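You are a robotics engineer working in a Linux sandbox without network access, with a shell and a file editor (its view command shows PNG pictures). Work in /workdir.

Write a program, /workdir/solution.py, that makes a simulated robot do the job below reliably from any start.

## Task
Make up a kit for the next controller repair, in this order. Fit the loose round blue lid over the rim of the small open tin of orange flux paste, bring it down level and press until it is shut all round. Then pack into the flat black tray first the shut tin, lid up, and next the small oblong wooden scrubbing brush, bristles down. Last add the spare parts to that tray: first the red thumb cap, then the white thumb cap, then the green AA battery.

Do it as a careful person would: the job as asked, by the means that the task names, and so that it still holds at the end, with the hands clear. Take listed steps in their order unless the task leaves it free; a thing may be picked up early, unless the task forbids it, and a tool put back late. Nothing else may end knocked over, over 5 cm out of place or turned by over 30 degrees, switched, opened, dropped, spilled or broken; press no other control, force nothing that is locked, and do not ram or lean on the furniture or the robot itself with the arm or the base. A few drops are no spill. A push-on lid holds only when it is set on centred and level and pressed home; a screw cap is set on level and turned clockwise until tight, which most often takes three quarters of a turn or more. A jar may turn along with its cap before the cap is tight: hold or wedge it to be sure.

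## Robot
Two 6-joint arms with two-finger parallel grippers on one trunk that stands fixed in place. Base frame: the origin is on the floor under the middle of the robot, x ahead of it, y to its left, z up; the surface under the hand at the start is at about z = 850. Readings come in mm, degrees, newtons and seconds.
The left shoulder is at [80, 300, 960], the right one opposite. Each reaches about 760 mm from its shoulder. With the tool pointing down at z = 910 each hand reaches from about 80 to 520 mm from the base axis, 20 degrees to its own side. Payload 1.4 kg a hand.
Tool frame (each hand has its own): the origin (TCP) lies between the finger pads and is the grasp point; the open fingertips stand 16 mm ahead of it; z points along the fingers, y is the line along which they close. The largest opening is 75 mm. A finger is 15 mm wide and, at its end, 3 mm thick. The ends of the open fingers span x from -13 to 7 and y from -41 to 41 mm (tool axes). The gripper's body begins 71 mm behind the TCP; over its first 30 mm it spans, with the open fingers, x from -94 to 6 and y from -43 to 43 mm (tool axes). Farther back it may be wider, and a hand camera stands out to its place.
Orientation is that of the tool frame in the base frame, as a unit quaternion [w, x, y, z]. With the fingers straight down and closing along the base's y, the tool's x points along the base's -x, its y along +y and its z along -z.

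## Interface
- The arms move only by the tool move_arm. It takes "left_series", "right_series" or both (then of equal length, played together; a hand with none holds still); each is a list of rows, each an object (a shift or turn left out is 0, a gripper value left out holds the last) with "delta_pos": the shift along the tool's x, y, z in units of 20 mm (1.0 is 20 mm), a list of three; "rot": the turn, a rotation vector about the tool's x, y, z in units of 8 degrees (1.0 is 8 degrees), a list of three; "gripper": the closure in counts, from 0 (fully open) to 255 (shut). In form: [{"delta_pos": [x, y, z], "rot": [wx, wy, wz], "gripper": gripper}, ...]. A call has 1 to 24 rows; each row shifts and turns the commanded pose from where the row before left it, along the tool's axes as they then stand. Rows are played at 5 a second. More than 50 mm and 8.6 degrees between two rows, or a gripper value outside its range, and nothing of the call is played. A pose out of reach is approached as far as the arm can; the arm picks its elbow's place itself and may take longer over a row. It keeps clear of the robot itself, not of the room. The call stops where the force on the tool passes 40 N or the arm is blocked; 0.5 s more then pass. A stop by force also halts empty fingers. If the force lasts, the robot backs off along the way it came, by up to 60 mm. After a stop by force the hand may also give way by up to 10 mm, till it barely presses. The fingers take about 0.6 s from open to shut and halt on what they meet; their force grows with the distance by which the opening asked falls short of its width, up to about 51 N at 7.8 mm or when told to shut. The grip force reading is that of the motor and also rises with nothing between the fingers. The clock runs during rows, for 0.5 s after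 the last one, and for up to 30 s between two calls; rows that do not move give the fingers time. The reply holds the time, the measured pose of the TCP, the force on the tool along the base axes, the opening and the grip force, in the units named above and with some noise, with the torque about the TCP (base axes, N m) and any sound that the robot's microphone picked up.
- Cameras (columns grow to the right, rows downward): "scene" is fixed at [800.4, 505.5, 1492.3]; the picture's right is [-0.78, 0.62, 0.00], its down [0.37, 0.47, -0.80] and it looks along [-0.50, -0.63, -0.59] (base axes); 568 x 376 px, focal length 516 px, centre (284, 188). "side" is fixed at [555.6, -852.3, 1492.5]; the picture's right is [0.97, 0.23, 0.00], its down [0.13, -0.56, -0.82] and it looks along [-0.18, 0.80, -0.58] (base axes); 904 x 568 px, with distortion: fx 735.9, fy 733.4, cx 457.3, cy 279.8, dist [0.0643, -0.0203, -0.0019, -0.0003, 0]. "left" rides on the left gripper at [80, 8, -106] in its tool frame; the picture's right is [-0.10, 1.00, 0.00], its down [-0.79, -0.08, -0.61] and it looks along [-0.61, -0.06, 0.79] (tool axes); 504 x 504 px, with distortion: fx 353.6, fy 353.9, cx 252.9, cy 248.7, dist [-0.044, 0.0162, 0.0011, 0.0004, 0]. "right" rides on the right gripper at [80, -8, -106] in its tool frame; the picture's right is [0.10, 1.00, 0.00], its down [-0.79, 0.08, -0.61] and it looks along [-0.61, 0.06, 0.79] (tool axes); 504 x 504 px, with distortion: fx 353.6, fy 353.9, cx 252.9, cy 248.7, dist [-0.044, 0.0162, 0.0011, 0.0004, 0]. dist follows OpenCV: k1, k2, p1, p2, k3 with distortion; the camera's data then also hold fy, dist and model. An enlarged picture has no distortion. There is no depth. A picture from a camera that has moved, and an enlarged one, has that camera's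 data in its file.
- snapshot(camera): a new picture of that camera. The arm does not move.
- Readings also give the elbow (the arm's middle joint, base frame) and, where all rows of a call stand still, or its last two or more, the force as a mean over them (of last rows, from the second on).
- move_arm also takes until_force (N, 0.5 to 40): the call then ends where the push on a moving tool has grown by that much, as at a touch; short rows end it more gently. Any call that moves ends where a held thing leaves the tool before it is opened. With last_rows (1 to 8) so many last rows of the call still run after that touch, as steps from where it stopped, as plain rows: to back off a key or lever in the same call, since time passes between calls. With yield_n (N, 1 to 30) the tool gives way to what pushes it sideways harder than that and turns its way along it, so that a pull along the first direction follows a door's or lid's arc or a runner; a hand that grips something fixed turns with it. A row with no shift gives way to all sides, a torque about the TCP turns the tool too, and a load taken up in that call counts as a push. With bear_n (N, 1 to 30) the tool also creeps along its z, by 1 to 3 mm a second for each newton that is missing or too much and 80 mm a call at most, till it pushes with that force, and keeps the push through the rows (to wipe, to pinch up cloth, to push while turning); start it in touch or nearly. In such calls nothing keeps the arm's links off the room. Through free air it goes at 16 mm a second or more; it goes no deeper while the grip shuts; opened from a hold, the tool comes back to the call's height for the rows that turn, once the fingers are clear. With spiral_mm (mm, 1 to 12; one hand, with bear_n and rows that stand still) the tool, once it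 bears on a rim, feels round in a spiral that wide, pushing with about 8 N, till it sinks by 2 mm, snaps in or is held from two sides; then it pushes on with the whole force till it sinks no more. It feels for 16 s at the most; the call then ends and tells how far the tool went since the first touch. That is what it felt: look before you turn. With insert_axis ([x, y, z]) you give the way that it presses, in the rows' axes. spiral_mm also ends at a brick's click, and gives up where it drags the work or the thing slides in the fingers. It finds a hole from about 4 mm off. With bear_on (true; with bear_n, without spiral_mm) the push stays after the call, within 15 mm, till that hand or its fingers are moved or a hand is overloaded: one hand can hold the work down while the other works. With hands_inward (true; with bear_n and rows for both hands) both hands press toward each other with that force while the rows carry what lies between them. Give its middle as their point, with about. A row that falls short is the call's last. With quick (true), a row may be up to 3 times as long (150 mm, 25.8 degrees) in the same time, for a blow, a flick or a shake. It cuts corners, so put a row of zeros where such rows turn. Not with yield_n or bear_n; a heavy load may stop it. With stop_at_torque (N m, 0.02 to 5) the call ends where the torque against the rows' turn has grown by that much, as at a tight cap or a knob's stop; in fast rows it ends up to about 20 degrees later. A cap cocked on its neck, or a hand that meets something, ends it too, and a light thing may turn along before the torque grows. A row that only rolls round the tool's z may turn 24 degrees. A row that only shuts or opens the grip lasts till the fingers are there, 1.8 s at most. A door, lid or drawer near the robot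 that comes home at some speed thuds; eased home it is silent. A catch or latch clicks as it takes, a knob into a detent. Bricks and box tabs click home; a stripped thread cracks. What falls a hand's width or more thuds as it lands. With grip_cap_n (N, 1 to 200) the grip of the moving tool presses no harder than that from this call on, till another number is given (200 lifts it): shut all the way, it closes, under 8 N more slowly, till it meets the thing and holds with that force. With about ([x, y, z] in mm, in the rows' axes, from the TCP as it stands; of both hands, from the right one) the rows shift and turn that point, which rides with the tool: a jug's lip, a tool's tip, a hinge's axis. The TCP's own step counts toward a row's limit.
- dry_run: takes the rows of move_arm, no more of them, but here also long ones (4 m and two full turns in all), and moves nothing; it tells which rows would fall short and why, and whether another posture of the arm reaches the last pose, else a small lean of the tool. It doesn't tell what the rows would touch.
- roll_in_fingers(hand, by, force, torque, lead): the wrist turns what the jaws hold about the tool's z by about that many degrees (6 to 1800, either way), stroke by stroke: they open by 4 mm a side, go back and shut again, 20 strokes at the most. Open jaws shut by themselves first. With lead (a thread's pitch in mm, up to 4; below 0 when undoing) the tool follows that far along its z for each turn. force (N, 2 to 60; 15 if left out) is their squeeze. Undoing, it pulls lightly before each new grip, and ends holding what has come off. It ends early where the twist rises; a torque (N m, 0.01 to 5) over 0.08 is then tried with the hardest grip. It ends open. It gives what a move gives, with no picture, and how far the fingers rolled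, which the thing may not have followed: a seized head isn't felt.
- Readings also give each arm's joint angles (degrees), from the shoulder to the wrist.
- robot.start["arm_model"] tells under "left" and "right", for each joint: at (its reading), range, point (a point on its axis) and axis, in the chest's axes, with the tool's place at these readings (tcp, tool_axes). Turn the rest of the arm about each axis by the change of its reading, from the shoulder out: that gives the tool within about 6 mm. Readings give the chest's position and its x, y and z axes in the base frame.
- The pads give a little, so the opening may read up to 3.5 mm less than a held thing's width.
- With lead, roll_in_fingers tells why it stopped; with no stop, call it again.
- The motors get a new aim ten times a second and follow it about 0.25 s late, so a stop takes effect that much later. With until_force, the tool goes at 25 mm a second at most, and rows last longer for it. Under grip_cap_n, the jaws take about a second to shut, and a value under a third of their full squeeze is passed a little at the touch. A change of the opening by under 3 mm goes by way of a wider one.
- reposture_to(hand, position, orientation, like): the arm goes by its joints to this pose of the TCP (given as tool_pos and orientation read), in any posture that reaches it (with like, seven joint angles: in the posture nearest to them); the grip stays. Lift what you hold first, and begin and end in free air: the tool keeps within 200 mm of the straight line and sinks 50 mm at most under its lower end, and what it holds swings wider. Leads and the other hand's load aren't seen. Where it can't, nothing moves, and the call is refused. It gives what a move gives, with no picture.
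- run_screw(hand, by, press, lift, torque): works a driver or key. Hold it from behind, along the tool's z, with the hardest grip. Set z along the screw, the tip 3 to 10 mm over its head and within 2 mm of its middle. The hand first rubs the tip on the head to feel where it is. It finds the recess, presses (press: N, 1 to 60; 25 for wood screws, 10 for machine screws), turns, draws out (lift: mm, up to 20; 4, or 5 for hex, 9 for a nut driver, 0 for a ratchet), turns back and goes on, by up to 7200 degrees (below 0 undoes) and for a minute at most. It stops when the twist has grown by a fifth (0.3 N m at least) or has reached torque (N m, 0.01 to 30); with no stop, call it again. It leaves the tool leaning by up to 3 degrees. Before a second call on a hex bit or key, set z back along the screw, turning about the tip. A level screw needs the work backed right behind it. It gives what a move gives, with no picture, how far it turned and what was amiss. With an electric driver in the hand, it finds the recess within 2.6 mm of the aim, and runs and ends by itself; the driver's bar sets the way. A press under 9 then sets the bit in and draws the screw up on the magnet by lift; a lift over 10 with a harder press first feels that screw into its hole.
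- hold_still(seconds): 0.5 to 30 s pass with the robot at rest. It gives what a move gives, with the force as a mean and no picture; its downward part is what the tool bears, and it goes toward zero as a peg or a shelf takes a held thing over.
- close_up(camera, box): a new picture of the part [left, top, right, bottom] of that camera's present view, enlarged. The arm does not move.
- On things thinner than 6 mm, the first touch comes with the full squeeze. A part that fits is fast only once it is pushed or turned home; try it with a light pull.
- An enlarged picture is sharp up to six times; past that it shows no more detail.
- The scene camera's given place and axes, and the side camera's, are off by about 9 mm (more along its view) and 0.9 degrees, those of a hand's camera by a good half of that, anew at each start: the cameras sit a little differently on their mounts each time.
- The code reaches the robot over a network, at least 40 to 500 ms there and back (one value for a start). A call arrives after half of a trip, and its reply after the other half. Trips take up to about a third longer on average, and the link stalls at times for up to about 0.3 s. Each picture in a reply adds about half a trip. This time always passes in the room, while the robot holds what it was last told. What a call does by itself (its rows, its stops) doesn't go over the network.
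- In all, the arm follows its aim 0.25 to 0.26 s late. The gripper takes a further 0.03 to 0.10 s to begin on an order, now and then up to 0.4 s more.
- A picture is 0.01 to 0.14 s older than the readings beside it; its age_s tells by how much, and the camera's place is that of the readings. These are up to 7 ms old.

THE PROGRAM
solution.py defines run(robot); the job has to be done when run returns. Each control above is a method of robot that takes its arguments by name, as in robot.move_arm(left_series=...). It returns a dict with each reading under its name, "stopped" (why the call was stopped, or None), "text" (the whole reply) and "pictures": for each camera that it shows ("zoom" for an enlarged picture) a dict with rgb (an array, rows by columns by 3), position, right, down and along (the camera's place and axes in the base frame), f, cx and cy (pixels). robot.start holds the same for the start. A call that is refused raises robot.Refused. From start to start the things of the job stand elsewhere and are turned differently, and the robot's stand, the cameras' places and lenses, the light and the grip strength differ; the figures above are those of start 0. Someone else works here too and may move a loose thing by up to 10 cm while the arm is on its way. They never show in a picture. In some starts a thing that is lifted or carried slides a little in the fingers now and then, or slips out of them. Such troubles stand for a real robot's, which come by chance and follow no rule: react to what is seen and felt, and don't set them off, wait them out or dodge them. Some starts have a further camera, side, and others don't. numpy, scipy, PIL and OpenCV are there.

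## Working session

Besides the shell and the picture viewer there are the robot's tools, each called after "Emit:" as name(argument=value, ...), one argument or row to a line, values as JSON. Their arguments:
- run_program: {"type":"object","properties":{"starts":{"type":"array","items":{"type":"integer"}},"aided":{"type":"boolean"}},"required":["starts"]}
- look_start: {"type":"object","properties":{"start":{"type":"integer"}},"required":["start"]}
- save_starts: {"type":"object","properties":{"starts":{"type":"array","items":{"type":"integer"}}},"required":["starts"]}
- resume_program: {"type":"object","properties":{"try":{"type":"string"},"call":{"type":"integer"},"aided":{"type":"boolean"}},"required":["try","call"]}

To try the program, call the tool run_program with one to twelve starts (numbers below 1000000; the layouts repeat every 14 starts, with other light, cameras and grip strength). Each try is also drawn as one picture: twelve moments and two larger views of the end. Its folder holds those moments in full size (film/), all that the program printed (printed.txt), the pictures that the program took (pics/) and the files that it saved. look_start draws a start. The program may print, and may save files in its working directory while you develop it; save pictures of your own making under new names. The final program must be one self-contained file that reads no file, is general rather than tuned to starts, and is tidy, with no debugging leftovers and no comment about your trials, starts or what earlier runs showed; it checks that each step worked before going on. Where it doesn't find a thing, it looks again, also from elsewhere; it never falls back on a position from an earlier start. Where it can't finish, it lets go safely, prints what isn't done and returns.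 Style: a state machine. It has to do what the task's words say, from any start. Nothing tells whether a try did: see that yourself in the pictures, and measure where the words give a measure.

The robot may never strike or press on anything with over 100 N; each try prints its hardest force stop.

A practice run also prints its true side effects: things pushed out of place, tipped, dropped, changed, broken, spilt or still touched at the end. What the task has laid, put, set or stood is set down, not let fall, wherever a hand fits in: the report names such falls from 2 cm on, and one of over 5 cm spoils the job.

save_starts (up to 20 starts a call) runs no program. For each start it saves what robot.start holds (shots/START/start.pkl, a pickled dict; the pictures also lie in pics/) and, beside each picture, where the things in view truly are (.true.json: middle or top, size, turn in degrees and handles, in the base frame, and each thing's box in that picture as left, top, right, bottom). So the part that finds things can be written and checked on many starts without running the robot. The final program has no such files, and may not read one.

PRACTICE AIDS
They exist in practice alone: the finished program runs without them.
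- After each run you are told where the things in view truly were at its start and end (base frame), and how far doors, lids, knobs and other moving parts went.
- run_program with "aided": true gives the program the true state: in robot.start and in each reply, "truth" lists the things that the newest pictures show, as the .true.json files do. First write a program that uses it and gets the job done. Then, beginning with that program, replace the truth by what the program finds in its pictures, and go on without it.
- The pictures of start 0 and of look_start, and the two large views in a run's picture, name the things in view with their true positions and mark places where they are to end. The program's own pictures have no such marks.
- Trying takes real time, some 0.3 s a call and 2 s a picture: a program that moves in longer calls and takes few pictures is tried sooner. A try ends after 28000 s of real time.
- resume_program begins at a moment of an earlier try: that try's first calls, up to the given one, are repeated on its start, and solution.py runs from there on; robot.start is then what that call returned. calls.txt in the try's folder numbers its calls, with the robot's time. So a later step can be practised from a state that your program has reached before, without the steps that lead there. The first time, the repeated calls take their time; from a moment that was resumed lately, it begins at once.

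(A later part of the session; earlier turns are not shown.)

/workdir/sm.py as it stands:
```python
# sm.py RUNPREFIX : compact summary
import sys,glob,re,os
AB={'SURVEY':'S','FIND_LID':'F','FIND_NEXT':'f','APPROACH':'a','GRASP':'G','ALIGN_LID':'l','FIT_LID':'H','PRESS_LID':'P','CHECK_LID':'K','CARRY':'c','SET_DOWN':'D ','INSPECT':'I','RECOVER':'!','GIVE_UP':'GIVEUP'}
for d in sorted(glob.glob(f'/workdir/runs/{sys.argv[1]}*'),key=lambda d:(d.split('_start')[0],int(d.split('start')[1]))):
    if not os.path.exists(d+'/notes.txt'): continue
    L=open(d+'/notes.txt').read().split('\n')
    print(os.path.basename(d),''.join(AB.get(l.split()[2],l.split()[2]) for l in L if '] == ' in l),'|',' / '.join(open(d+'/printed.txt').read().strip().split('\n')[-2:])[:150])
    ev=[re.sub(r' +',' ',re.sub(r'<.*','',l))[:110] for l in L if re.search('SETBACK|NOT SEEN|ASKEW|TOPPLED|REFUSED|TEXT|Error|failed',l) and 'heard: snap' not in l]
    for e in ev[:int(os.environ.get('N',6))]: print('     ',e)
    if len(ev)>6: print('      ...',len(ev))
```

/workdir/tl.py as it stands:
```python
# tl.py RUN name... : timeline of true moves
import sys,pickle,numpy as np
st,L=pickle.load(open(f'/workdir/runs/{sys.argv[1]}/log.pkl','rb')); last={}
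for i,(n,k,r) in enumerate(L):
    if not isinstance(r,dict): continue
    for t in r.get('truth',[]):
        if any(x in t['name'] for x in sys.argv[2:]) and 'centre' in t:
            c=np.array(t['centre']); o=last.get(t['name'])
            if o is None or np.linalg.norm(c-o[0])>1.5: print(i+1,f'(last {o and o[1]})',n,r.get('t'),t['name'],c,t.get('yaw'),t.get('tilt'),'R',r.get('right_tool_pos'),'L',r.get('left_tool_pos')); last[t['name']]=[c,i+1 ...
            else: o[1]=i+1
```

```bash
cd /workdir && N=0 python3 sm.py 020 | grep start; for s in 7 13; do python3 tl.py 020_start$s "board brush" | tail -22 | cut -c1-100; echo; done; grep -h "SETBACK TEST" runs/020*/notes.txt | sed 's/.*DROP of the//; s/\.0//g' | sort | awk '{printf "%s;", $0} END {print ""}' | sed 's/@[0-9]*//g; s/yaw [-0-9]* //g'
```

```text
020_start1 SFaGlHPKfaGc!faGcD ffaGc!faaaGcD ffaGc!faGcD ffaGcD !faGcD ffaaGc!faGcD ffI | The kit is made up. / calls 362 pics 116 cpu 59
020_start2 SFaaGl!FaGlHPKfaGccD !faaGcD ffaGcD !faGcD ffaGc!faGcD ffaGc!faGcD ffaGcD !faGcD ffI | The kit is made up. / calls 374 pics 123 cpu 81
020_start3 SFaGlH!FaGlHPKfaGc!faGcD ffaGcD !faaaGcD ffaaGc!faaGcD ffaGc!faGcD ffaaGcD !faaaGcD ffI | The kit is made up. / calls 431 pics 138 cpu 82
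020_start7 SFaGl!FaGlHPKfaG!faGc!faaGcD ffaGcD !faGcD !faaGcD faaaaaaGcD faaaaaaGIVEUP | Not done: pack the brush, pack the red thumb cap, pack the white thumb cap, pack the battery / calls 339 pics 116 cpu 88
020_start8 SFaGl!FaGlHPKfaGc!faGcD ffaGc!faGcD ffaaGc!faGcD ffaaGcD !faGcD ffaGcD !faaGcD ffI | The kit is made up. / calls 401 pics 125 cpu 54
020_start11 SFaGlHPKfaGcD ffaGc!faGcD ffaGcD !faGcD ffaaGc!faGcD ffaaGc!faaG!ffI | The kit is made up. / calls 332 pics 105 cpu 49
020_start13 SFaGlHPKfaGcD ffaGc!faaaaaaaGcD ffaaGcD ffaGc!faGcD ffaGcD ffI | The kit is made up. / calls 324 pics 104 cpu 58
020_start37 SFaGl!FaGlHPKfaGcD !faGcD ffaGc!faGcD ffaGc!faGcD ffaGc!faGcD ffaGc!faGcD ffI | The kit is made up. / calls 383 pics 117 cpu 48
235 (last 234) move_arm 411.3 board brush [552.  14. 904.] 56.0 76 R [553.5, 8.3, 906.3] L [292.3, 4
236 (last 235) move_arm 413.0 board brush [557.  16. 919.] 57.0 77 R [560.2, 9.4, 920.4] L [292.2, 4
238 (last 237) move_arm 416.3 board brush [538. -14. 921.] 30.0 90 R [538.5, -18.6, 920.9] L [292.3,
240 (last 239) move_arm 422.0 board brush [568. -14. 924.] 28.0 90 R [571.0, -20.2, 923.7] L [292.3,
241 (last 240) move_arm 423.4 board brush [570. -14. 923.] 28.0 90 R [571.7, -21.0, 922.7] L [292.3,
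243 (last 242) move_arm 425.7 board brush [573. -14. 894.] 28.0 90 R [575.0, -20.6, 893.8] L [292.3,
244 (last 243) move_arm 427.3 board brush [573. -14. 882.] 28.0 90 R [573.8, -19.3, 881.9] L [292.3,
245 (last 244) move_arm 429.0 board brush [573. -14. 879.] 28.0 90 R [574.4, -20.4, 879.1] L [292.3,
246 (last 245) move_arm 430.2 board brush [576. -14. 870.] 32.0 90 R [574.6, -20.2, 879.1] L [292.3,
283 (last 282) move_arm 489.1 board brush [575. -10. 870.] 31.0 82 R [574.4, -17.9, 869.2] L [292.3,
285 (last 284) move_arm 491.4 board brush [573. -12. 904.] 31.0 82 R [572.5, -19.8, 905.4] L [292.3,
286 (last 285) move_arm 492.8 board brush [575. -11. 917.] 31.0 82 R [573.8, -17.6, 917.0] L [292.3,
288 (last 287) move_arm 494.9 board brush [549.  -9. 918.] 30.0 90 R [547.1, -15.0, 917.6] L [292.3,
289 (last 288) move_arm 496.3 board brush [547. -11. 915.] 29.0 90 R [545.3, -16.4, 913.9] L [292.3,
291 (last 290) move_arm 502.9 board brush [626. -12. 919.] 26.0 90 R [626.9, -19.4, 918.6] L [292.3,
292 (last 291) move_arm 504.4 board brush [627. -14. 917.] 25.0 90 R [628.1, -21.3, 916.8] L [292.3,
294 (last 293) move_arm 506.7 board brush [629. -14. 884.] 25.0 90 R [629.4, -20.6, 883.8] L [292.3,
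295 (last 294) move_arm 508.1 board brush [631. -14. 886.] 25.0 90 R [631.0, -20.1, 886.2] L [292.3,
296 (last 295) move_arm 509.6 board brush [630. -14. 883.] 25.0 90 R [630.1, -21.0, 883.6] L [292.3,
297 (last 296) move_arm 511.4 board brush [630. -14. 878.] 25.0 90 R [629.4, -20.9, 878.0] L [292.3,
298 (last 297) move_arm 513.3 board brush [631. -13. 872.] 25.0 90 R [630.6, -19.7, 871.8] L [292.3,
299 (last 298) move_arm 514.5 board brush [631. -13. 870.] 25.0 90 R [631.5, -19.3, 870.5] L [292.3,

1 (last None) move_arm 2.0 board brush [ 744. -189.  867.] 10.0 0 R [319.9, -544.3, 886.8] L [396.2,
107 (last 106) move_arm 200.2 board brush [ 742. -190.  903.] 11.0 1 R [707.1, -193.7, 918.0] L [297
108 (last 107) move_arm 201.9 board brush [ 742. -190.  905.] 11.0 1 R [707.6, -193.7, 921.0] L [297
110 (last 109) move_arm 204.1 board brush [ 741. -190.  911.] 11.0 1 R [707.1, -194.2, 925.8] L [297
111 (last 110) move_arm 208.9 board brush [576. -85. 870.] -8.0 90 R [524.9, -68.7, 922.4] L [297.0,
151 (last 150) move_arm 311.6 board brush [579. -77. 870.] 13.0 82 R [538.5, -83.7, 883.2] L [305.6,
153 (last 152) move_arm 314.4 board brush [576. -79. 903.] 13.0 82 R [535.8, -84.7, 918.5] L [305.7,
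154 (last 153) move_arm 316.0 board brush [578. -77. 912.] 14.0 82 R [537.5, -82.8, 927.1] L [305.7,
156 (last 155) move_arm 319.0 board brush [555. -49. 916.] 26.0 91 R [519.0, -66.7, 929.3] L [305.7,
158 (last 157) move_arm 326.2 board brush [666. -49. 916.] 37.0 90 R [634.2, -72.1, 931.2] L [305.8,
159 (last 158) move_arm 327.8 board brush [663. -50. 908.] 37.0 91 R [631.5, -73.1, 925.1] L [305.8,
161 (last 160) move_arm 330.4 board brush [665. -52. 884.] 37.0 90 R [633.1, -74.8, 900.7] L [305.9,
162 (last 161) move_arm 332.5 board brush [667. -52. 873.] 36.0 90 R [634.3, -73.2, 889.3] L [305.9,
163 (last 162) move_arm 334.4 board brush [669. -50. 872.] 37.0 90 R [636.9, -71.8, 887.1] L [305.9,
165 (last 164) move_arm 338.3 board brush [669. -50. 870.] 37.0 90 R [636.8, -72.2, 887.2] L [305.9,

 battery <battery [573, 37, 859] tilt 14 z [851, 868]>; battery <battery [472, -79, 857] tilt 165 z [848, 866]>; battery <battery [526, 78, 859] tilt 4 z [852, 867]>; battery <battery [393, 8, 857] tilt 8 z [849, 865]>; battery <battery [545, -115, 869] tilt 67 z [850, 889]>; battery <battery [618, -42, 859] tilt 172 z [851, 867]>; blue lid <lid [471, -114, 854] tilt 0 z [850, 858]>; blue lid <lid [484, -242, 854] tilt 0 z [850, 858]>; blue lid <lid [508, -309, 854] tilt 0 z [850, 858]>; blue lid <lid [458, -239, 865] tilt 21 z [846, 884]>; blue lid <lid [510, -185, 870] tilt 10 z [860, 881]>; brush <brush [570, -154, 867] tilt 0 z [850, 884]>; brush <brush [576, -85, 870] tilt 90 z [852, 888]>; brush <brush [521, -104, 881] tilt 20 z [848, 913]>; brush <brush [694, -297, 867] tilt 0 z [850, 884]>; brush <brush [628, -232, 867] tilt 0 z [850, 884]>; brush <brush [476, -64, 883] tilt 25 z [847, 919]>; brush <brush [514, -3, 869] tilt 0 z [852, 886]>; brush <brush [601, -6, 869]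 tilt 0 z [852, 886]>; red thumb cap <red [557, 23, 861] tilt 0 z [852, 871]>; red thumb cap <red [496, -69, 859] tilt 0 z [850, 869]>; red thumb cap <red [482, 141, 859] tilt 0 z [850, 869]>; red thumb cap <red [535, 8, 859] tilt 0 z [850, 869]>; red thumb cap <red [574, 129, 859] tilt 0 z [850, 869]>; red thumb cap <red [393, 5, 859] tilt 0 z [850, 869]>; shut tin <lid [511, -177, 867] tilt 0 z [863, 871]>; shut tin <lid [485, -158, 867] tilt 0 z [863, 871]>; shut tin <lid [521, -284, 867] tilt 0 z [863, 871]>; shut tin <lid [526, -261, 867] tilt 0 z [863, 871]>; shut tin <lid [517, 19, 869] tilt 0 z [865, 873]>; shut tin <lid [586, -131, 869] tilt 0 z [865, 873]>; white thumb cap <white [439, 32, 859] tilt 0 z [850, 869]>; white thumb cap <white [430, 101, 859] tilt 0 z [850, 869]>; white thumb cap <white [551, -125, 861] tilt 0 z [852, 871]>; white thumb cap <white [541, 73, 862] tilt 101 z [843, 880]>; white thumb cap <white [537, -95, 859] tilt 0 z [850, 869]>; white thumb cap <white [568, -128, 861] tilt 0 z [852, 871]>; white thumb cap <white [393, 65, 859] tilt 0 z [850, 869]>;
```

View /workdir/runs/020_start13/film.png

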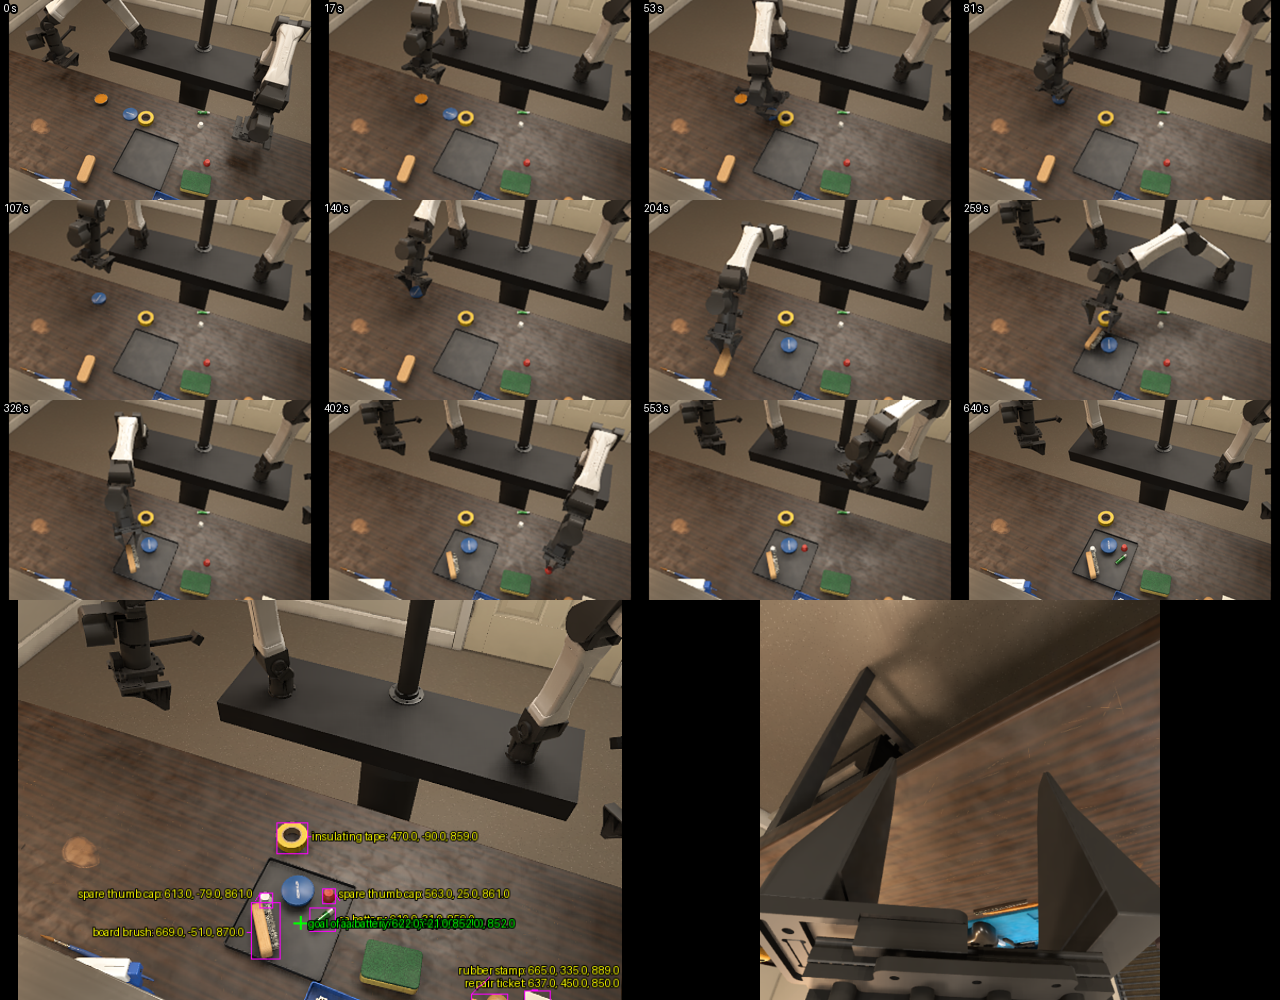

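```bash
cd /workdir && cat build.sh && wc -l src/* && cat src/a_geometry.py src/b_things.py
```

```text
#!/bin/bash
# build.sh final | dev | exp FILE
cd /workdir
case $1 in
 final) cat src/[a-y]_*.py | grep -v '#DEV$' > solution.py;;
 dev) cat src/[a-y]_*.py src/z_dev.py > solution.py;;
 exp) cat src/[a-y]_*.py $2 src/z_dev.py > solution.py;;
esac
python3 -c "exec(open('solution.py').read())" && wc -l solution.py
  111 src/a_geometry.py
   68 src/b_things.py
  313 src/c_vision.py
  323 src/d_arm.py
  181 src/e_plan.py
  156 src/f_bench.py
  277 src/g_job.py
   50 src/z_dev.py
 1479 total
"""Make up the repair kit: shut the flux tin, then pack tin, brush, thumb caps and battery.

Lengths are in mm and angles in degrees; heights are counted from the bench top.
A pose is a 4 x 4 matrix; that of a thing has its origin in the middle of the thing's foot.
A hold is the pose of a hand in the frame of the thing that it grips.
"""
from collections import Counter
from contextlib import suppress
from dataclasses import dataclass
from enum import Enum, auto
from itertools import chain, pairwise

import cv2
import numpy as np
from numpy.linalg import inv, norm
from scipy.linalg import block_diag
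from scipy.spatial.transform import Rotation

# ---------------------------------------------------------------------------- geometry

UP = np.array([0.0, 0.0, 1.0])


def spin(vector):
    return cv2.Rodrigues(np.radians(np.asarray(vector, float)))[0]


def frame(position, axes=np.eye(3)):
    pose = np.zeros(np.shape(position)[:-1] + (4, 4))
    pose[..., :3, :3], pose[..., :3, 3], pose[..., 3, 3] = axes, position, 1
    return pose


def level_frame(x, y, z, yaw=0.0):
    *position, yaw = np.broadcast_arrays(x, y, z, yaw)
    return frame(np.stack(position, -1), Rotation.from_rotvec(yaw[..., None] * UP, degrees=True).as_matrix())


def shifted(poses, x=0.0, y=0.0, z=0.0):
    return frame([x, y, z]) @ poses


def carry(pose, points):
    """Points given in the frame of a pose (or of each of several poses), in the outer frame."""
    return np.asarray(points, float) @ np.swapaxes(pose[..., :3, :3], -1, -2) + (
        pose[:3, 3] if pose.ndim == 2 else pose[:, None, :3, 3])


def nudge(pose, twist):
    """The pose shifted by twist[:3] and turned about its own origin by twist[3:]."""
    return frame(pose[:3, 3] + twist[:3], spin(twist[3:]) @ pose[:3, :3])


def twist_between(start, goal):
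    turn = Rotation.from_matrix(goal[:3, :3] @ start[:3, :3].T).as_rotvec(degrees=True)
    return np.r_[goal[:3, 3] - start[:3, 3], turn]


def unit(vectors):
    return vectors / np.maximum(norm(vectors, axis=-1, keepdims=True), 1e-9)


def angle_between(first, second):
    return np.degrees(np.arccos(np.clip((unit(first) * unit(second)).sum(-1), -1, 1)))


def bearing(vectors):
    return np.degrees(np.arctan2(vectors[..., 1], vectors[..., 0]))


def toward(angles):
    return np.stack([np.cos(np.radians(angles)), np.sin(np.radians(angles))], -1)


def wrap(angles, period=360.0):
    return (angles + period / 2) % period - period / 2


def yaw_of(pose):
    return bearing(pose[:3, 0])


def on_floor(pose, height=0.0):
    return level_frame(*pose[:2, 3], height, yaw_of(pose))


def tilt_of(pose):
    return angle_between(pose[:3, 2], UP)


def apart(first, second):
    return norm(first[:2, 3] - second[:2, 3])


def grid(*axes):
    return np.stack(np.meshgrid(*axes, indexing="ij"), -1).reshape(-1, len(axes)).astype(float)


def lathe(profile, steps=64):
    """Points on a body of revolution about z, from (radius, height) pairs."""
    ring = toward(np.arange(steps) * 360 / steps)
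    return np.vstack([np.c_[radius * ring, np.full(steps, height)] for radius, height in profile])


def rounded_block(length, width, corner, profile):
    """Points on a block with round corners, from (inset, height) pairs."""
    points = lathe([(corner - inset, height) for inset, height in profile], 32) @ spin(UP * 180 / 32)
    points[:, :2] += np.sign(points[:, :2]) * [length / 2 - corner, width / 2 - corner]
    return points


# ---------------------------------------------------------------------------- the things


@dataclass(frozen=True, eq=False)
class Thing:
    name: str
    size: tuple           # length, width and height
    parts: tuple          # convex point sets that make up the coloured outline
    blobs: tuple          # (RGB weights, thresholds) that cut it out of a picture
    colour: tuple         # bounds on log(R / G), log(B / G) and the brightest channel
    edge: tuple           # RGB weights in which its outline is sharp
    ridge: bool = False   # the outline is a thin bright line instead of a step
    sleeve: bool = False  # only its curved side is coloured, and darkly toward the edges
    contrast: float = -np.inf   # by so much at least it stands out from what lies round it
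    seam: float = 0.0     # width of gaps in its colour that belong to it
    tips: tuple = ()      # tilts at which it may come to rest after a slip
    grip_width: float = 0.0
    grip_height: float = 0.0   # of the fingertips over its foot
    grip_force: float = 15.0

    @property
    def oblong(self):
        return self.size[0] > self.size[1]

    @property
    def points(self):
        return np.vstack(self.parts)


CAP_PARTS = (lathe([(12.5, 0), (11.55, 3.05), (9.75, 6.1), (7.4, 9.0), (4.5, 10.5)], 32),
             lathe([(7.7, 15.3), (8.75, 17.35), (8, 19)], 32))
SLEEVE = lathe([(7.25, -19), (7.25, 19)], 48)[:, ::-1] + 7.25 * UP
WARM_BLOBS = (((1, 0, 0), (110, 140, 170, 200, 230)), ((1, 0, -1), (60, 85, 110, 150)))
LID_SEAT = 14.0   # height of the lid's lower edge on the shut tin
LID_BORE = 28.6   # its inner radius

LID = Thing("blue lid", (61, 61, 8), (lathe([(30.15, 0), (30.15, 6.6), (28.8, 7.8)]),),
            (((-1, 0, 1), (0, 15, 35, 60)),), ((-1.6, -0.1), (0.1, 1.1), (50, 256)),
            edge=(-1, 0, 1), tips=(20,), grip_width=60, grip_height=1.5, grip_force=35)
TIN = Thing("open tin", (55, 55, 18), (lathe([(27, 17.8)]),),
            WARM_BLOBS, ((0.03, 0.95), (-2.6, -0.03), (120, 256)), edge=(0, 0, 1), ridge=True)
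SHUT_TIN = Thing("shut tin", (61, 61, 22), (LID.parts[0] + LID_SEAT * UP,), LID.blobs, LID.colour,
                 edge=LID.edge, tips=(20,), grip_width=60, grip_height=6.0, grip_force=25)
BRUSH = Thing("brush", (95, 36, 34),
              (rounded_block(95, 36, 12.2, [(0.4, 16.6), (0, 18.2), (0, 30.2), (1.4, 32.9), (4.5, 34)]),),
              WARM_BLOBS, ((0.05, 0.6), (-0.85, -0.15), (120, 256)),
              edge=(1, 0.3, -0.6), tips=(14,), grip_width=36, grip_height=15.0, grip_force=25)
RED_CAP = Thing("red thumb cap", (25, 25, 19), CAP_PARTS,
                (((1, -2, 1), (30, 50, 75, 100)),), ((0.55, 2.2), (-0.5, 0.3), (80, 256)),
                edge=(1, -1, 0), seam=4, tips=(102, 170), grip_width=17, grip_height=9.0)
WHITE_CAP = Thing("white thumb cap", (25, 25, 19), CAP_PARTS,
                  (((0, 0.5, 0.5), (95, 115, 135, 160, 185, 210)),), ((-0.15, 0.25), (-0.3, 0.15), (130, 256)),
                  edge=(0, 0.5, 0.5), contrast=35, seam=4, tips=(102, 170), grip_width=17, grip_height=9.0)
BATTERY = Thing("battery", (60, 14.5, 14.5), (SLEEVE,),
                (((-0.6, 1, -0.4), (7, 12, 19)), ((-1, 1, 0), (3, 10))), ((-1.6, -0.1), (-2.0, -0.15), (25, 256)),
                edge=(-1.8, 3, -1.2), sleeve=True, seam=8, grip_width=14.5, grip_height=2.0)
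TAPE = Thing("tape roll", (62, 62, 19), (lathe([(31, 0), (31, 19)]),),
             (((-0.3, 1.3, -1), (35, 55, 80, 110)),), ((-0.08, 0.33), (-3.0, -0.45), (120, 256)),
             edge=(0.5, 0.5, -1))
PACKING_ORDER = (SHUT_TIN, BRUSH, RED_CAP, WHITE_CAP, BATTERY)

TRAY_HALF = np.array([90.0, 95.0])
CORNERS = np.array([[1, 1], [-1, 1], [-1, -1], [1, -1], [1, 1]])
TRAY_WALL, TRAY_HEIGHT, TRAY_FLOOR = 3.0, 12.0, 2.0
WORK_AREA = np.array([[200.0, -620.0], [860.0, 420.0]])
SWEEP = grid(np.arange(-480, 330, 200), [340, 510, 680])[:, ::-1]   # points from which all of it is seen
```

```bash
cd /workdir && cat src/c_vision.py
```

```text
# ---------------------------------------------------------------------------- seeing

HEIGHT_LEEWAY = 12.0   # a thing that a hand camera sees may lie on another


def sample(image, pixels, outside=0.0):
    pixels = np.clip(pixels, -1e4, 1e4).astype(np.float32)
    values = cv2.remap(image, pixels.reshape(len(pixels), -1, 2), None, cv2.INTER_LINEAR,
                       borderValue=[outside] * 4)
    return values.reshape(pixels.shape[:-1] + image.shape[2:])


class View:
    """A picture, the pose of its camera, and the mask of what the fingers hide in it."""

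    def __init__(self, picture, pose):
        self.rgb = picture["rgb"].astype(np.float32)
        self.pose = pose
        self.focal = np.array([picture["f"], picture.get("fy", picture["f"])])
        self.centre = np.array([picture["cx"], picture["cy"]]) - 0.5
        self.distortion = picture.get("dist")
        self.extent = np.array(self.rgb.shape[1::-1])
        self.hidden = np.ones(self.rgb.shape[:2], np.float32)
        self.hidden[3:-3, 3:-3] = 0

    def project(self, points):
        local = (points - self.pose[:3, 3]) @ self.pose[:3, :3]
        flat = local[..., :2] / np.maximum(local[..., 2:], 1.0)
        if self.distortion is not None:
            k1, k2, p1, p2, k3 = self.distortion
            x, y = np.moveaxis(np.clip(flat, -1, 1), -1, 0)
            r = x * x + y * y
            flat = flat * (1 + r * (k1 + r * (k2 + r * k3)))[..., None] + np.stack(
                [2 * p1 * x * y + p2 * (r + 2 * x * x), 2 * p2 * x * y + p1 * (r + 2 * y * y)], -1)
        return flat * self.focal + self.centre

    def cast(self, pixel, height):
        """Roughly where the ray through a pixel comes down to a height."""
        ray = self.pose[:3, :3] @ np.r_[(pixel - self.centre) / self.focal, 1]
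        return self.pose[:3, 3] + ray * (height - self.pose[2, 3]) / min(ray[2], -1e-3)

    def scale(self, point):
        """Pixels per mm at a point."""
        return self.focal[0] / max((point - self.pose[:3, 3]) @ self.pose[:3, 2], 20.0)

    def looks_down_on(self, pose):
        return apart(pose, self.pose) < 3 * self.pose[2, 3]

    def hide(self, points, margin):
        """Mark what lies behind a convex body as not to be seen."""
        hull = cv2.convexHull(np.clip(self.project(points), -2e4, 2e4).round().astype(np.int32))
        cv2.fillConvexPoly(self.hidden, hull, 1.0)
        cv2.polylines(self.hidden, [hull], True, 1.0, 1 + int(2 * margin * min(map(self.scale, points))))

    def shows(self, pixels):
        return sample(self.hidden, pixels, 1.0) < 0.01

    def channel(self, weights, logs=False):
        return cv2.GaussianBlur((60 * np.log(self.rgb + 8) if logs else self.rgb) @ np.float32(weights), (0, 0), 0.7)

    def box_round(self, points, margin):
        pixels = self.project(points)
        margin = margin * self.scale(points.mean(0))
        box = np.clip([pixels.min(0) - margin, pixels.max(0) + margin], 0, self.extent).astype(int)
        return box.ravel().tolist() if (box[1] - box[0]).min() >= 12 else None


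@dataclass
class Sighting:
    pose: np.ndarray
    spread: np.ndarray    # covariance of the pose
    misfit: float         # under 1 where the match is good


def best_of(sightings):
    return min(filter(None, sightings), key=lambda sighting: sighting.misfit, default=None)


def fit_pose(view, pose, points, normals, targets, prior, leeway, noise):
    """One robust step that brings model points onto target pixels along the given normals."""
    world = carry(pose, points)
    pixels = view.project(world)
    moves = [*np.eye(3), *(np.cross(np.radians(axis), world - pose[:3, 3]) for axis in np.eye(3))]
    slopes = np.stack([((view.project(world + 0.1 * move) - pixels) * normals).sum(1) * 10 for move in moves], 1)
    gaps = ((targets - pixels) * normals).sum(1)
    springs = np.kron(np.eye(2), on_floor(prior)[:3, :3]) / leeway
    stiffness, pull = springs @ springs.T, twist_between(pose, prior)
    step = np.zeros(6)
    for _ in range(5):
        left = gaps - slopes @ step
        width = max(noise, 1.5 * np.median(abs(left)))
        weighted = slopes.T * (12 / len(gaps) / noise ** 2 / (1 + (left / width) ** 2) ** 2)
        spread = inv(weighted @ slopes + stiffness)
        step = spread @ (weighted @ gaps + stiffness @ pull)
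    return nudge(pose, step), spread, gaps - slopes @ step


def find_edges(image, pixels, normals, reach, ridge=0.0):
    """The sharpest outward drop (or bright line) along each normal, and its strength."""
    lag = max(2, round(2 * ridge))
    steps = np.arange(-round(2 * reach) - lag, round(2 * reach) + lag + 1) / 2
    probes = pixels[:, None] + normals[:, None] * steps[:, None]
    sideways = (normals[:, ::-1] * [-1.5, 1.5])[:, None]
    profile = sum(sample(image, probes + side * sideways) for side in (-1, 0, 1)) / 3
    inner, middle, outer = profile[:, :-2 * lag], profile[:, lag:-lag], profile[:, 2 * lag:]
    response = middle - np.maximum(inner, outer) if ridge else inner - outer
    best = np.clip(response.argmax(1), 1, response.shape[1] - 2)
    before, peak, after = (response[np.arange(len(best)), best + k] for k in (-1, 0, 1))
    fraction = np.clip(0.5 * (before - after) / np.minimum(before - 2 * peak + after, -1e-6), -1, 1)
    return pixels + normals * (steps[lag + best] + fraction / 2)[:, None], peak


def fit_lines(view, image, lines, prior, trials, leeway):
    """The pose, near the best of some trials, at which straight lines (start, end, samples) lie on edges."""
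    points = np.vstack([np.linspace(start, end, count + 2)[1:-1] for start, end, count in lines])
    ways = np.vstack([[unit(end - start)] * count for start, end, count in lines])
    pixels = view.project(carry(prior, points))
    normals = unit(view.project(carry(prior, points + ways)) - pixels)[:, ::-1] * [-1, 1]
    shown = view.shows(pixels)
    points, normals = points[shown], normals[shown]
    if len(points) < 20:
        return None
    pixels = view.project(carry(trials, points))
    contrast = sample(image, pixels - 3 * normals) - sample(image, pixels + 3 * normals)
    pose = trials[np.clip(contrast, -10, 18).sum(1).argmax()]
    for reach in (6, 4, 3, 2):
        targets, _ = find_edges(image, view.project(carry(pose, points)), normals, reach)
        pose, spread, left = fit_pose(view, pose, points, normals, targets, prior, leeway, 0.5)
    return Sighting(pose, spread, np.mean(abs(left) > 1) / 0.35)


def borders(thing, view, pose):
    """For each part of the thing, its points on the silhouette, in order."""
    if not thing.sleeve:
        return [part[cv2.convexHull(view.project(carry(pose, part)).astype(np.float32), returnPoints=False)[:, 0]]
                for part in thing.parts]
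    first, second = np.split(thing.points, 2)
    facing = ((first - first.mean(0)) * (carry(inv(pose), view.pose[:3, 3]) - first)).sum(1)
    arc = np.roll(np.arange(len(first)), -facing.argmin())
    arc = arc[facing[arc] >= min(0, np.percentile(facing, 75))]
    return [np.vstack([first[arc], second[arc[::-1]]])]


def outline(thing, view, pose, count=72):
    """Model points spread evenly along the thing's silhouette, with their outward normals in the picture."""
    loops = [np.vstack([border, border[0]]) for border in borders(thing, view, pose)]
    hulls = [(loop, view.project(carry(pose, loop)).astype(np.float32)) for loop in loops]
    points, normals = [], []
    for corners, pixels in hulls:
        sides = np.diff(pixels, axis=0)
        run = np.r_[0, np.cumsum(norm(sides, axis=1) + 1e-4)]
        stops = (np.arange(count) + 0.5) * run[-1] / count
        along = np.stack([np.interp(stops, run, column) for column in corners.T], 1)
        free = [all(cv2.pointPolygonTest(other, tuple(pixel), True) < -0.02 * run[-1]
                    for _, other in hulls if other is not pixels)
                for pixel in view.project(carry(pose, along))]
        points.append(along[free])
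        normals.append((unit(sides[np.searchsorted(run, stops) - 1])[:, ::-1] * [1, -1])[free])
    return np.vstack(points), np.vstack(normals)


def trace(thing, view, guess, leeway, repeats=2):
    """Refine a pose on the thing's edges. The misfit grows with the share of them not found."""
    image, scale, pose = view.channel(thing.edge, thing.sleeve), view.scale(guess[:3, 3]), guess
    for reach in (3.5, 2.5, 1.5, 0.8, 0.5):
        points, normals = outline(thing, view, pose)
        pixels = view.project(carry(pose, points))
        targets, strength = find_edges(image, pixels, normals, max(2.0, reach * scale), 0.9 * scale * thing.ridge)
        shown = view.shows(pixels) & view.shows(targets)
        found = shown & (strength > 4)
        if found.sum() < max(12, 0.25 * len(points)):
            return None
        pose, spread, left = fit_pose(view, pose, points[found], normals[found], targets[found],
                                      guess, leeway, max(0.6, 0.15 * reach * scale))
    inside, outside = (np.median(sample(image, pixels + side * scale * normals)[shown]) for side in (-2.5, 4))
    if inside - outside < thing.contrast:
        return None
    matched = (abs(left) < max(1.0, 0.012 * thing.size[0] * scale)).sum()
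    sighting = Sighting(pose, spread, (1 - matched / shown.sum()) / 0.35)
    if repeats and sighting.misfit > 0.3:
        return best_of([sighting, trace(thing, view, pose, leeway, repeats - 1)])
    return sighting


def blobs_of(thing, view, foot):
    """Patches of about the thing's size and colour: their place, hull and how well they fill it."""
    points = thing.points
    middle = points[:, 2].mean()
    scale = max(view.scale(view.cast(view.extent * [0.5, row], foot + middle)) for row in (0.3, 0.5))
    width, operation = (thing.seam, cv2.MORPH_CLOSE) if thing.seam else (1.6, cv2.MORPH_OPEN)
    kernel = cv2.getStructuringElement(cv2.MORPH_ELLIPSE, (min(int(width * scale), 60) | 1,) * 2)
    for weights, thresholds in thing.blobs:
        image = view.channel(weights, thing.sleeve)
        for threshold in thresholds:
            mask = np.uint8(image > threshold)
            cleaned = cv2.morphologyEx(mask, operation, kernel)
            for contour in cv2.findContours(cleaned, cv2.RETR_LIST, cv2.CHAIN_APPROX_SIMPLE)[0]:
                area = -cv2.contourArea(contour, True)
                if area < 10:
                    continue
                hull = cv2.convexHull(contour)[:, 0]
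                place = view.cast((hull.min(0) + hull.max(0)) / 2, foot + middle) - middle * UP
                if (place[:2] < WORK_AREA[0]).any() or (place[:2] > WORK_AREA[1]).any():
                    continue
                expected = cv2.contourArea(cv2.convexHull(view.project(points + place).astype(np.float32)))
                if not 0.25 * expected < area < 2.2 * expected:
                    continue
                inside = cv2.drawContours(np.zeros_like(mask), [contour], 0, 1, -1) & mask
                r, g, b = np.median(view.rgb[inside > 0], axis=0) + 4
                tint = np.log(r / g), np.log(b / g), max(r, g, b) - 4
                if all(low <= value <= high for value, (low, high) in zip(tint, thing.colour)):
                    yield place, hull.astype(float), area / cv2.contourArea(hull)


def match_hull(thing, view, place, hull, fill, leeway):
    """Fit the thing's convex outline to that of a patch."""
    directions = toward(np.arange(0, 360, 15.0))
    targets = hull[(hull @ directions.T).argmax(0)] + 0.5 * directions
    shown = view.shows(targets)
    if shown.sum() < 9:
        return None

    def extremes(pose):
        points = np.vstack(borders(thing, view, pose))
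        return points[(view.project(carry(pose, points)) @ directions.T).argmax(0)]

    def shape_gap(pose):
        gaps = ((view.project(carry(pose, extremes(pose))) - targets) * directions).sum(1)
        return norm(gaps[:12] + gaps[12:])

    pose = prior = min(level_frame(*place, range(0, 180, 10) if thing.oblong else [0]), key=shape_gap)
    noise = 0.4 + 0.02 * thing.size[0] * view.scale(place)
    for _ in range(3):
        pose, spread, left = fit_pose(view, pose, extremes(pose)[shown], directions[shown], targets[shown],
                                      prior, [99, 99, leeway, 0.3, 0.3, 30 if thing.oblong else 0.1], noise)
    misfit = np.sqrt(np.mean(left ** 2)) / noise / 2 + (1 - fill) + (1 - shown.mean()) / 2
    return Sighting(pose, spread, misfit)


def candidates(thing, view, foot=0.0, leeway=4.0):
    """Places in the picture where the thing may stand, the likeliest first."""
    matches = (match_hull(thing, view, *blob, leeway) for blob in blobs_of(thing, view, foot))
    distinct = []
    for match in sorted(filter(None, matches), key=lambda match: match.misfit):
        if match.misfit < 1.5 and all(apart(match.pose, other.pose) > 12 for other in distinct):
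            distinct.append(match)
    return distinct


def measure(thing, view, guess, tilt=6.0, held=False):
    """The pose of a thing near a guess that may be tilted off by about so much, or None."""
    if thing.oblong and held:
        sighting = trace(thing, view, guess, [4, 1.5, 6, 1.5, tilt / 2, 1.5], repeats=0)
    else:
        sighting = trace(thing, view, guess, [99, 99, HEIGHT_LEEWAY, tilt, tilt, 30 if thing.oblong else tilt])
    return sighting if sighting and sighting.misfit < (0.5 if held else 1) else None


def measure_tipped(thing, view, guess):
    """The pose of a thing near a guess that leans on something or has fallen over, or None."""
    middle = level_frame(0, 0, thing.points[:, 2].mean())
    turns = [np.r_[0, 0, 0, tilt * toward(side), 0] for tilt in thing.tips for side in range(0, 360, 30)]
    return best_of(measure(thing, view, nudge(guess @ middle, turn) @ inv(middle), 15.0) for turn in turns)


def find_tray(view, centre, span, yaws, step):
    """The best fit of four dark walls round a grey floor: its pose and the evidence for each wall."""
    logs = np.log(cv2.GaussianBlur(view.rgb, (0, 0), 0.6) + 6)
    image = np.dstack([logs.mean(2), logs[..., 0] - logs[..., 2], view.hidden])
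    inner = int(span / step)
    outer = inner + int(TRAY_HALF.max() / step) + 1
    ticks = np.arange(-outer, outer + 1) * step
    cells = grid(ticks, ticks, [0]).reshape(len(ticks), len(ticks), 3).astype(np.float32)
    best = (-np.inf, None, None)
    for yaw in yaws:
        origin = level_frame(*centre, 0, yaw)
        ground = carry(origin, cells)
        pixels = view.project(ground)
        walls = []
        for axis in (0, 1):
            slope = np.gradient(pixels, step, axis=axis)
            overhang = (ground - view.pose[:3, 3]) @ origin[:3, axis] * TRAY_HEIGHT / (view.pose[2, 3] - TRAY_HEIGHT)
            length = int(1.8 * TRAY_HALF[1 - axis] / step) | 1
            for side in (-1, 1):
                low, high = np.minimum(side * overhang, 0) - TRAY_WALL, np.maximum(side * overhang, 0)
                floor, wall, bench = (sample(image, pixels + slope * (side * offset)[..., None], 1.0)
                                      for offset in (low - 4, (low + high) / 2, high + 4))
                evidence = (np.clip((np.minimum(floor[..., 0], bench[..., 0] + 0.1) - wall[..., 0]) / 0.3, -0.5, 1)
                            + np.clip((bench[..., 1] - np.maximum(floor[..., 1], wall[..., 1])) / 0.12, -0.5, 1)) / 2
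                evidence *= floor[..., 2] + bench[..., 2] < 0.01
                evidence = cv2.blur(evidence, (length, 1) if axis == 0 else (1, length))
                evidence = np.roll(evidence, -side * round(TRAY_HALF[axis] / step), axis)
                walls.append(evidence[outer - inner:outer + inner + 1, outer - inner:outer + inner + 1])
        total = sum(walls)
        cell = np.unravel_index(total.argmax(), total.shape)
        if total[cell] > best[0]:
            shift = level_frame(*(np.array(cell) - inner) * step, 0)
            best = (total[cell], origin @ shift, np.array([wall[cell] for wall in walls]))
    return best[1:]


def trace_tray(view, guess):
    """Refine the tray's pose on the edge of its grey floor: at the rim of near walls, at the foot of far ones."""
    camera, lines = carry(inv(guess), view.pose[:3, 3])[:2], []
    for start, end in pairwise(CORNERS):
        is_near = (camera * (start + end) > 2 * TRAY_HALF).any()
        inset, height = (0.5, TRAY_HEIGHT - 0.5) if is_near else (TRAY_WALL - 1, TRAY_FLOOR)
        lines.append((np.r_[start * (TRAY_HALF - inset), height], np.r_[end * (TRAY_HALF - inset), height], 32))
    trials = guess @ level_frame(*grid(*[np.linspace(-14, 14, 21)] * 2, [-3, 0, 3], range(-3, 4)).T)
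    sighting = fit_lines(view, view.channel((0, 0.3, 0.7), logs=True), lines, guess, trials, [9, 9, 3, 1, 1, 3])
    return on_floor(sighting.pose) if sighting else guess
```

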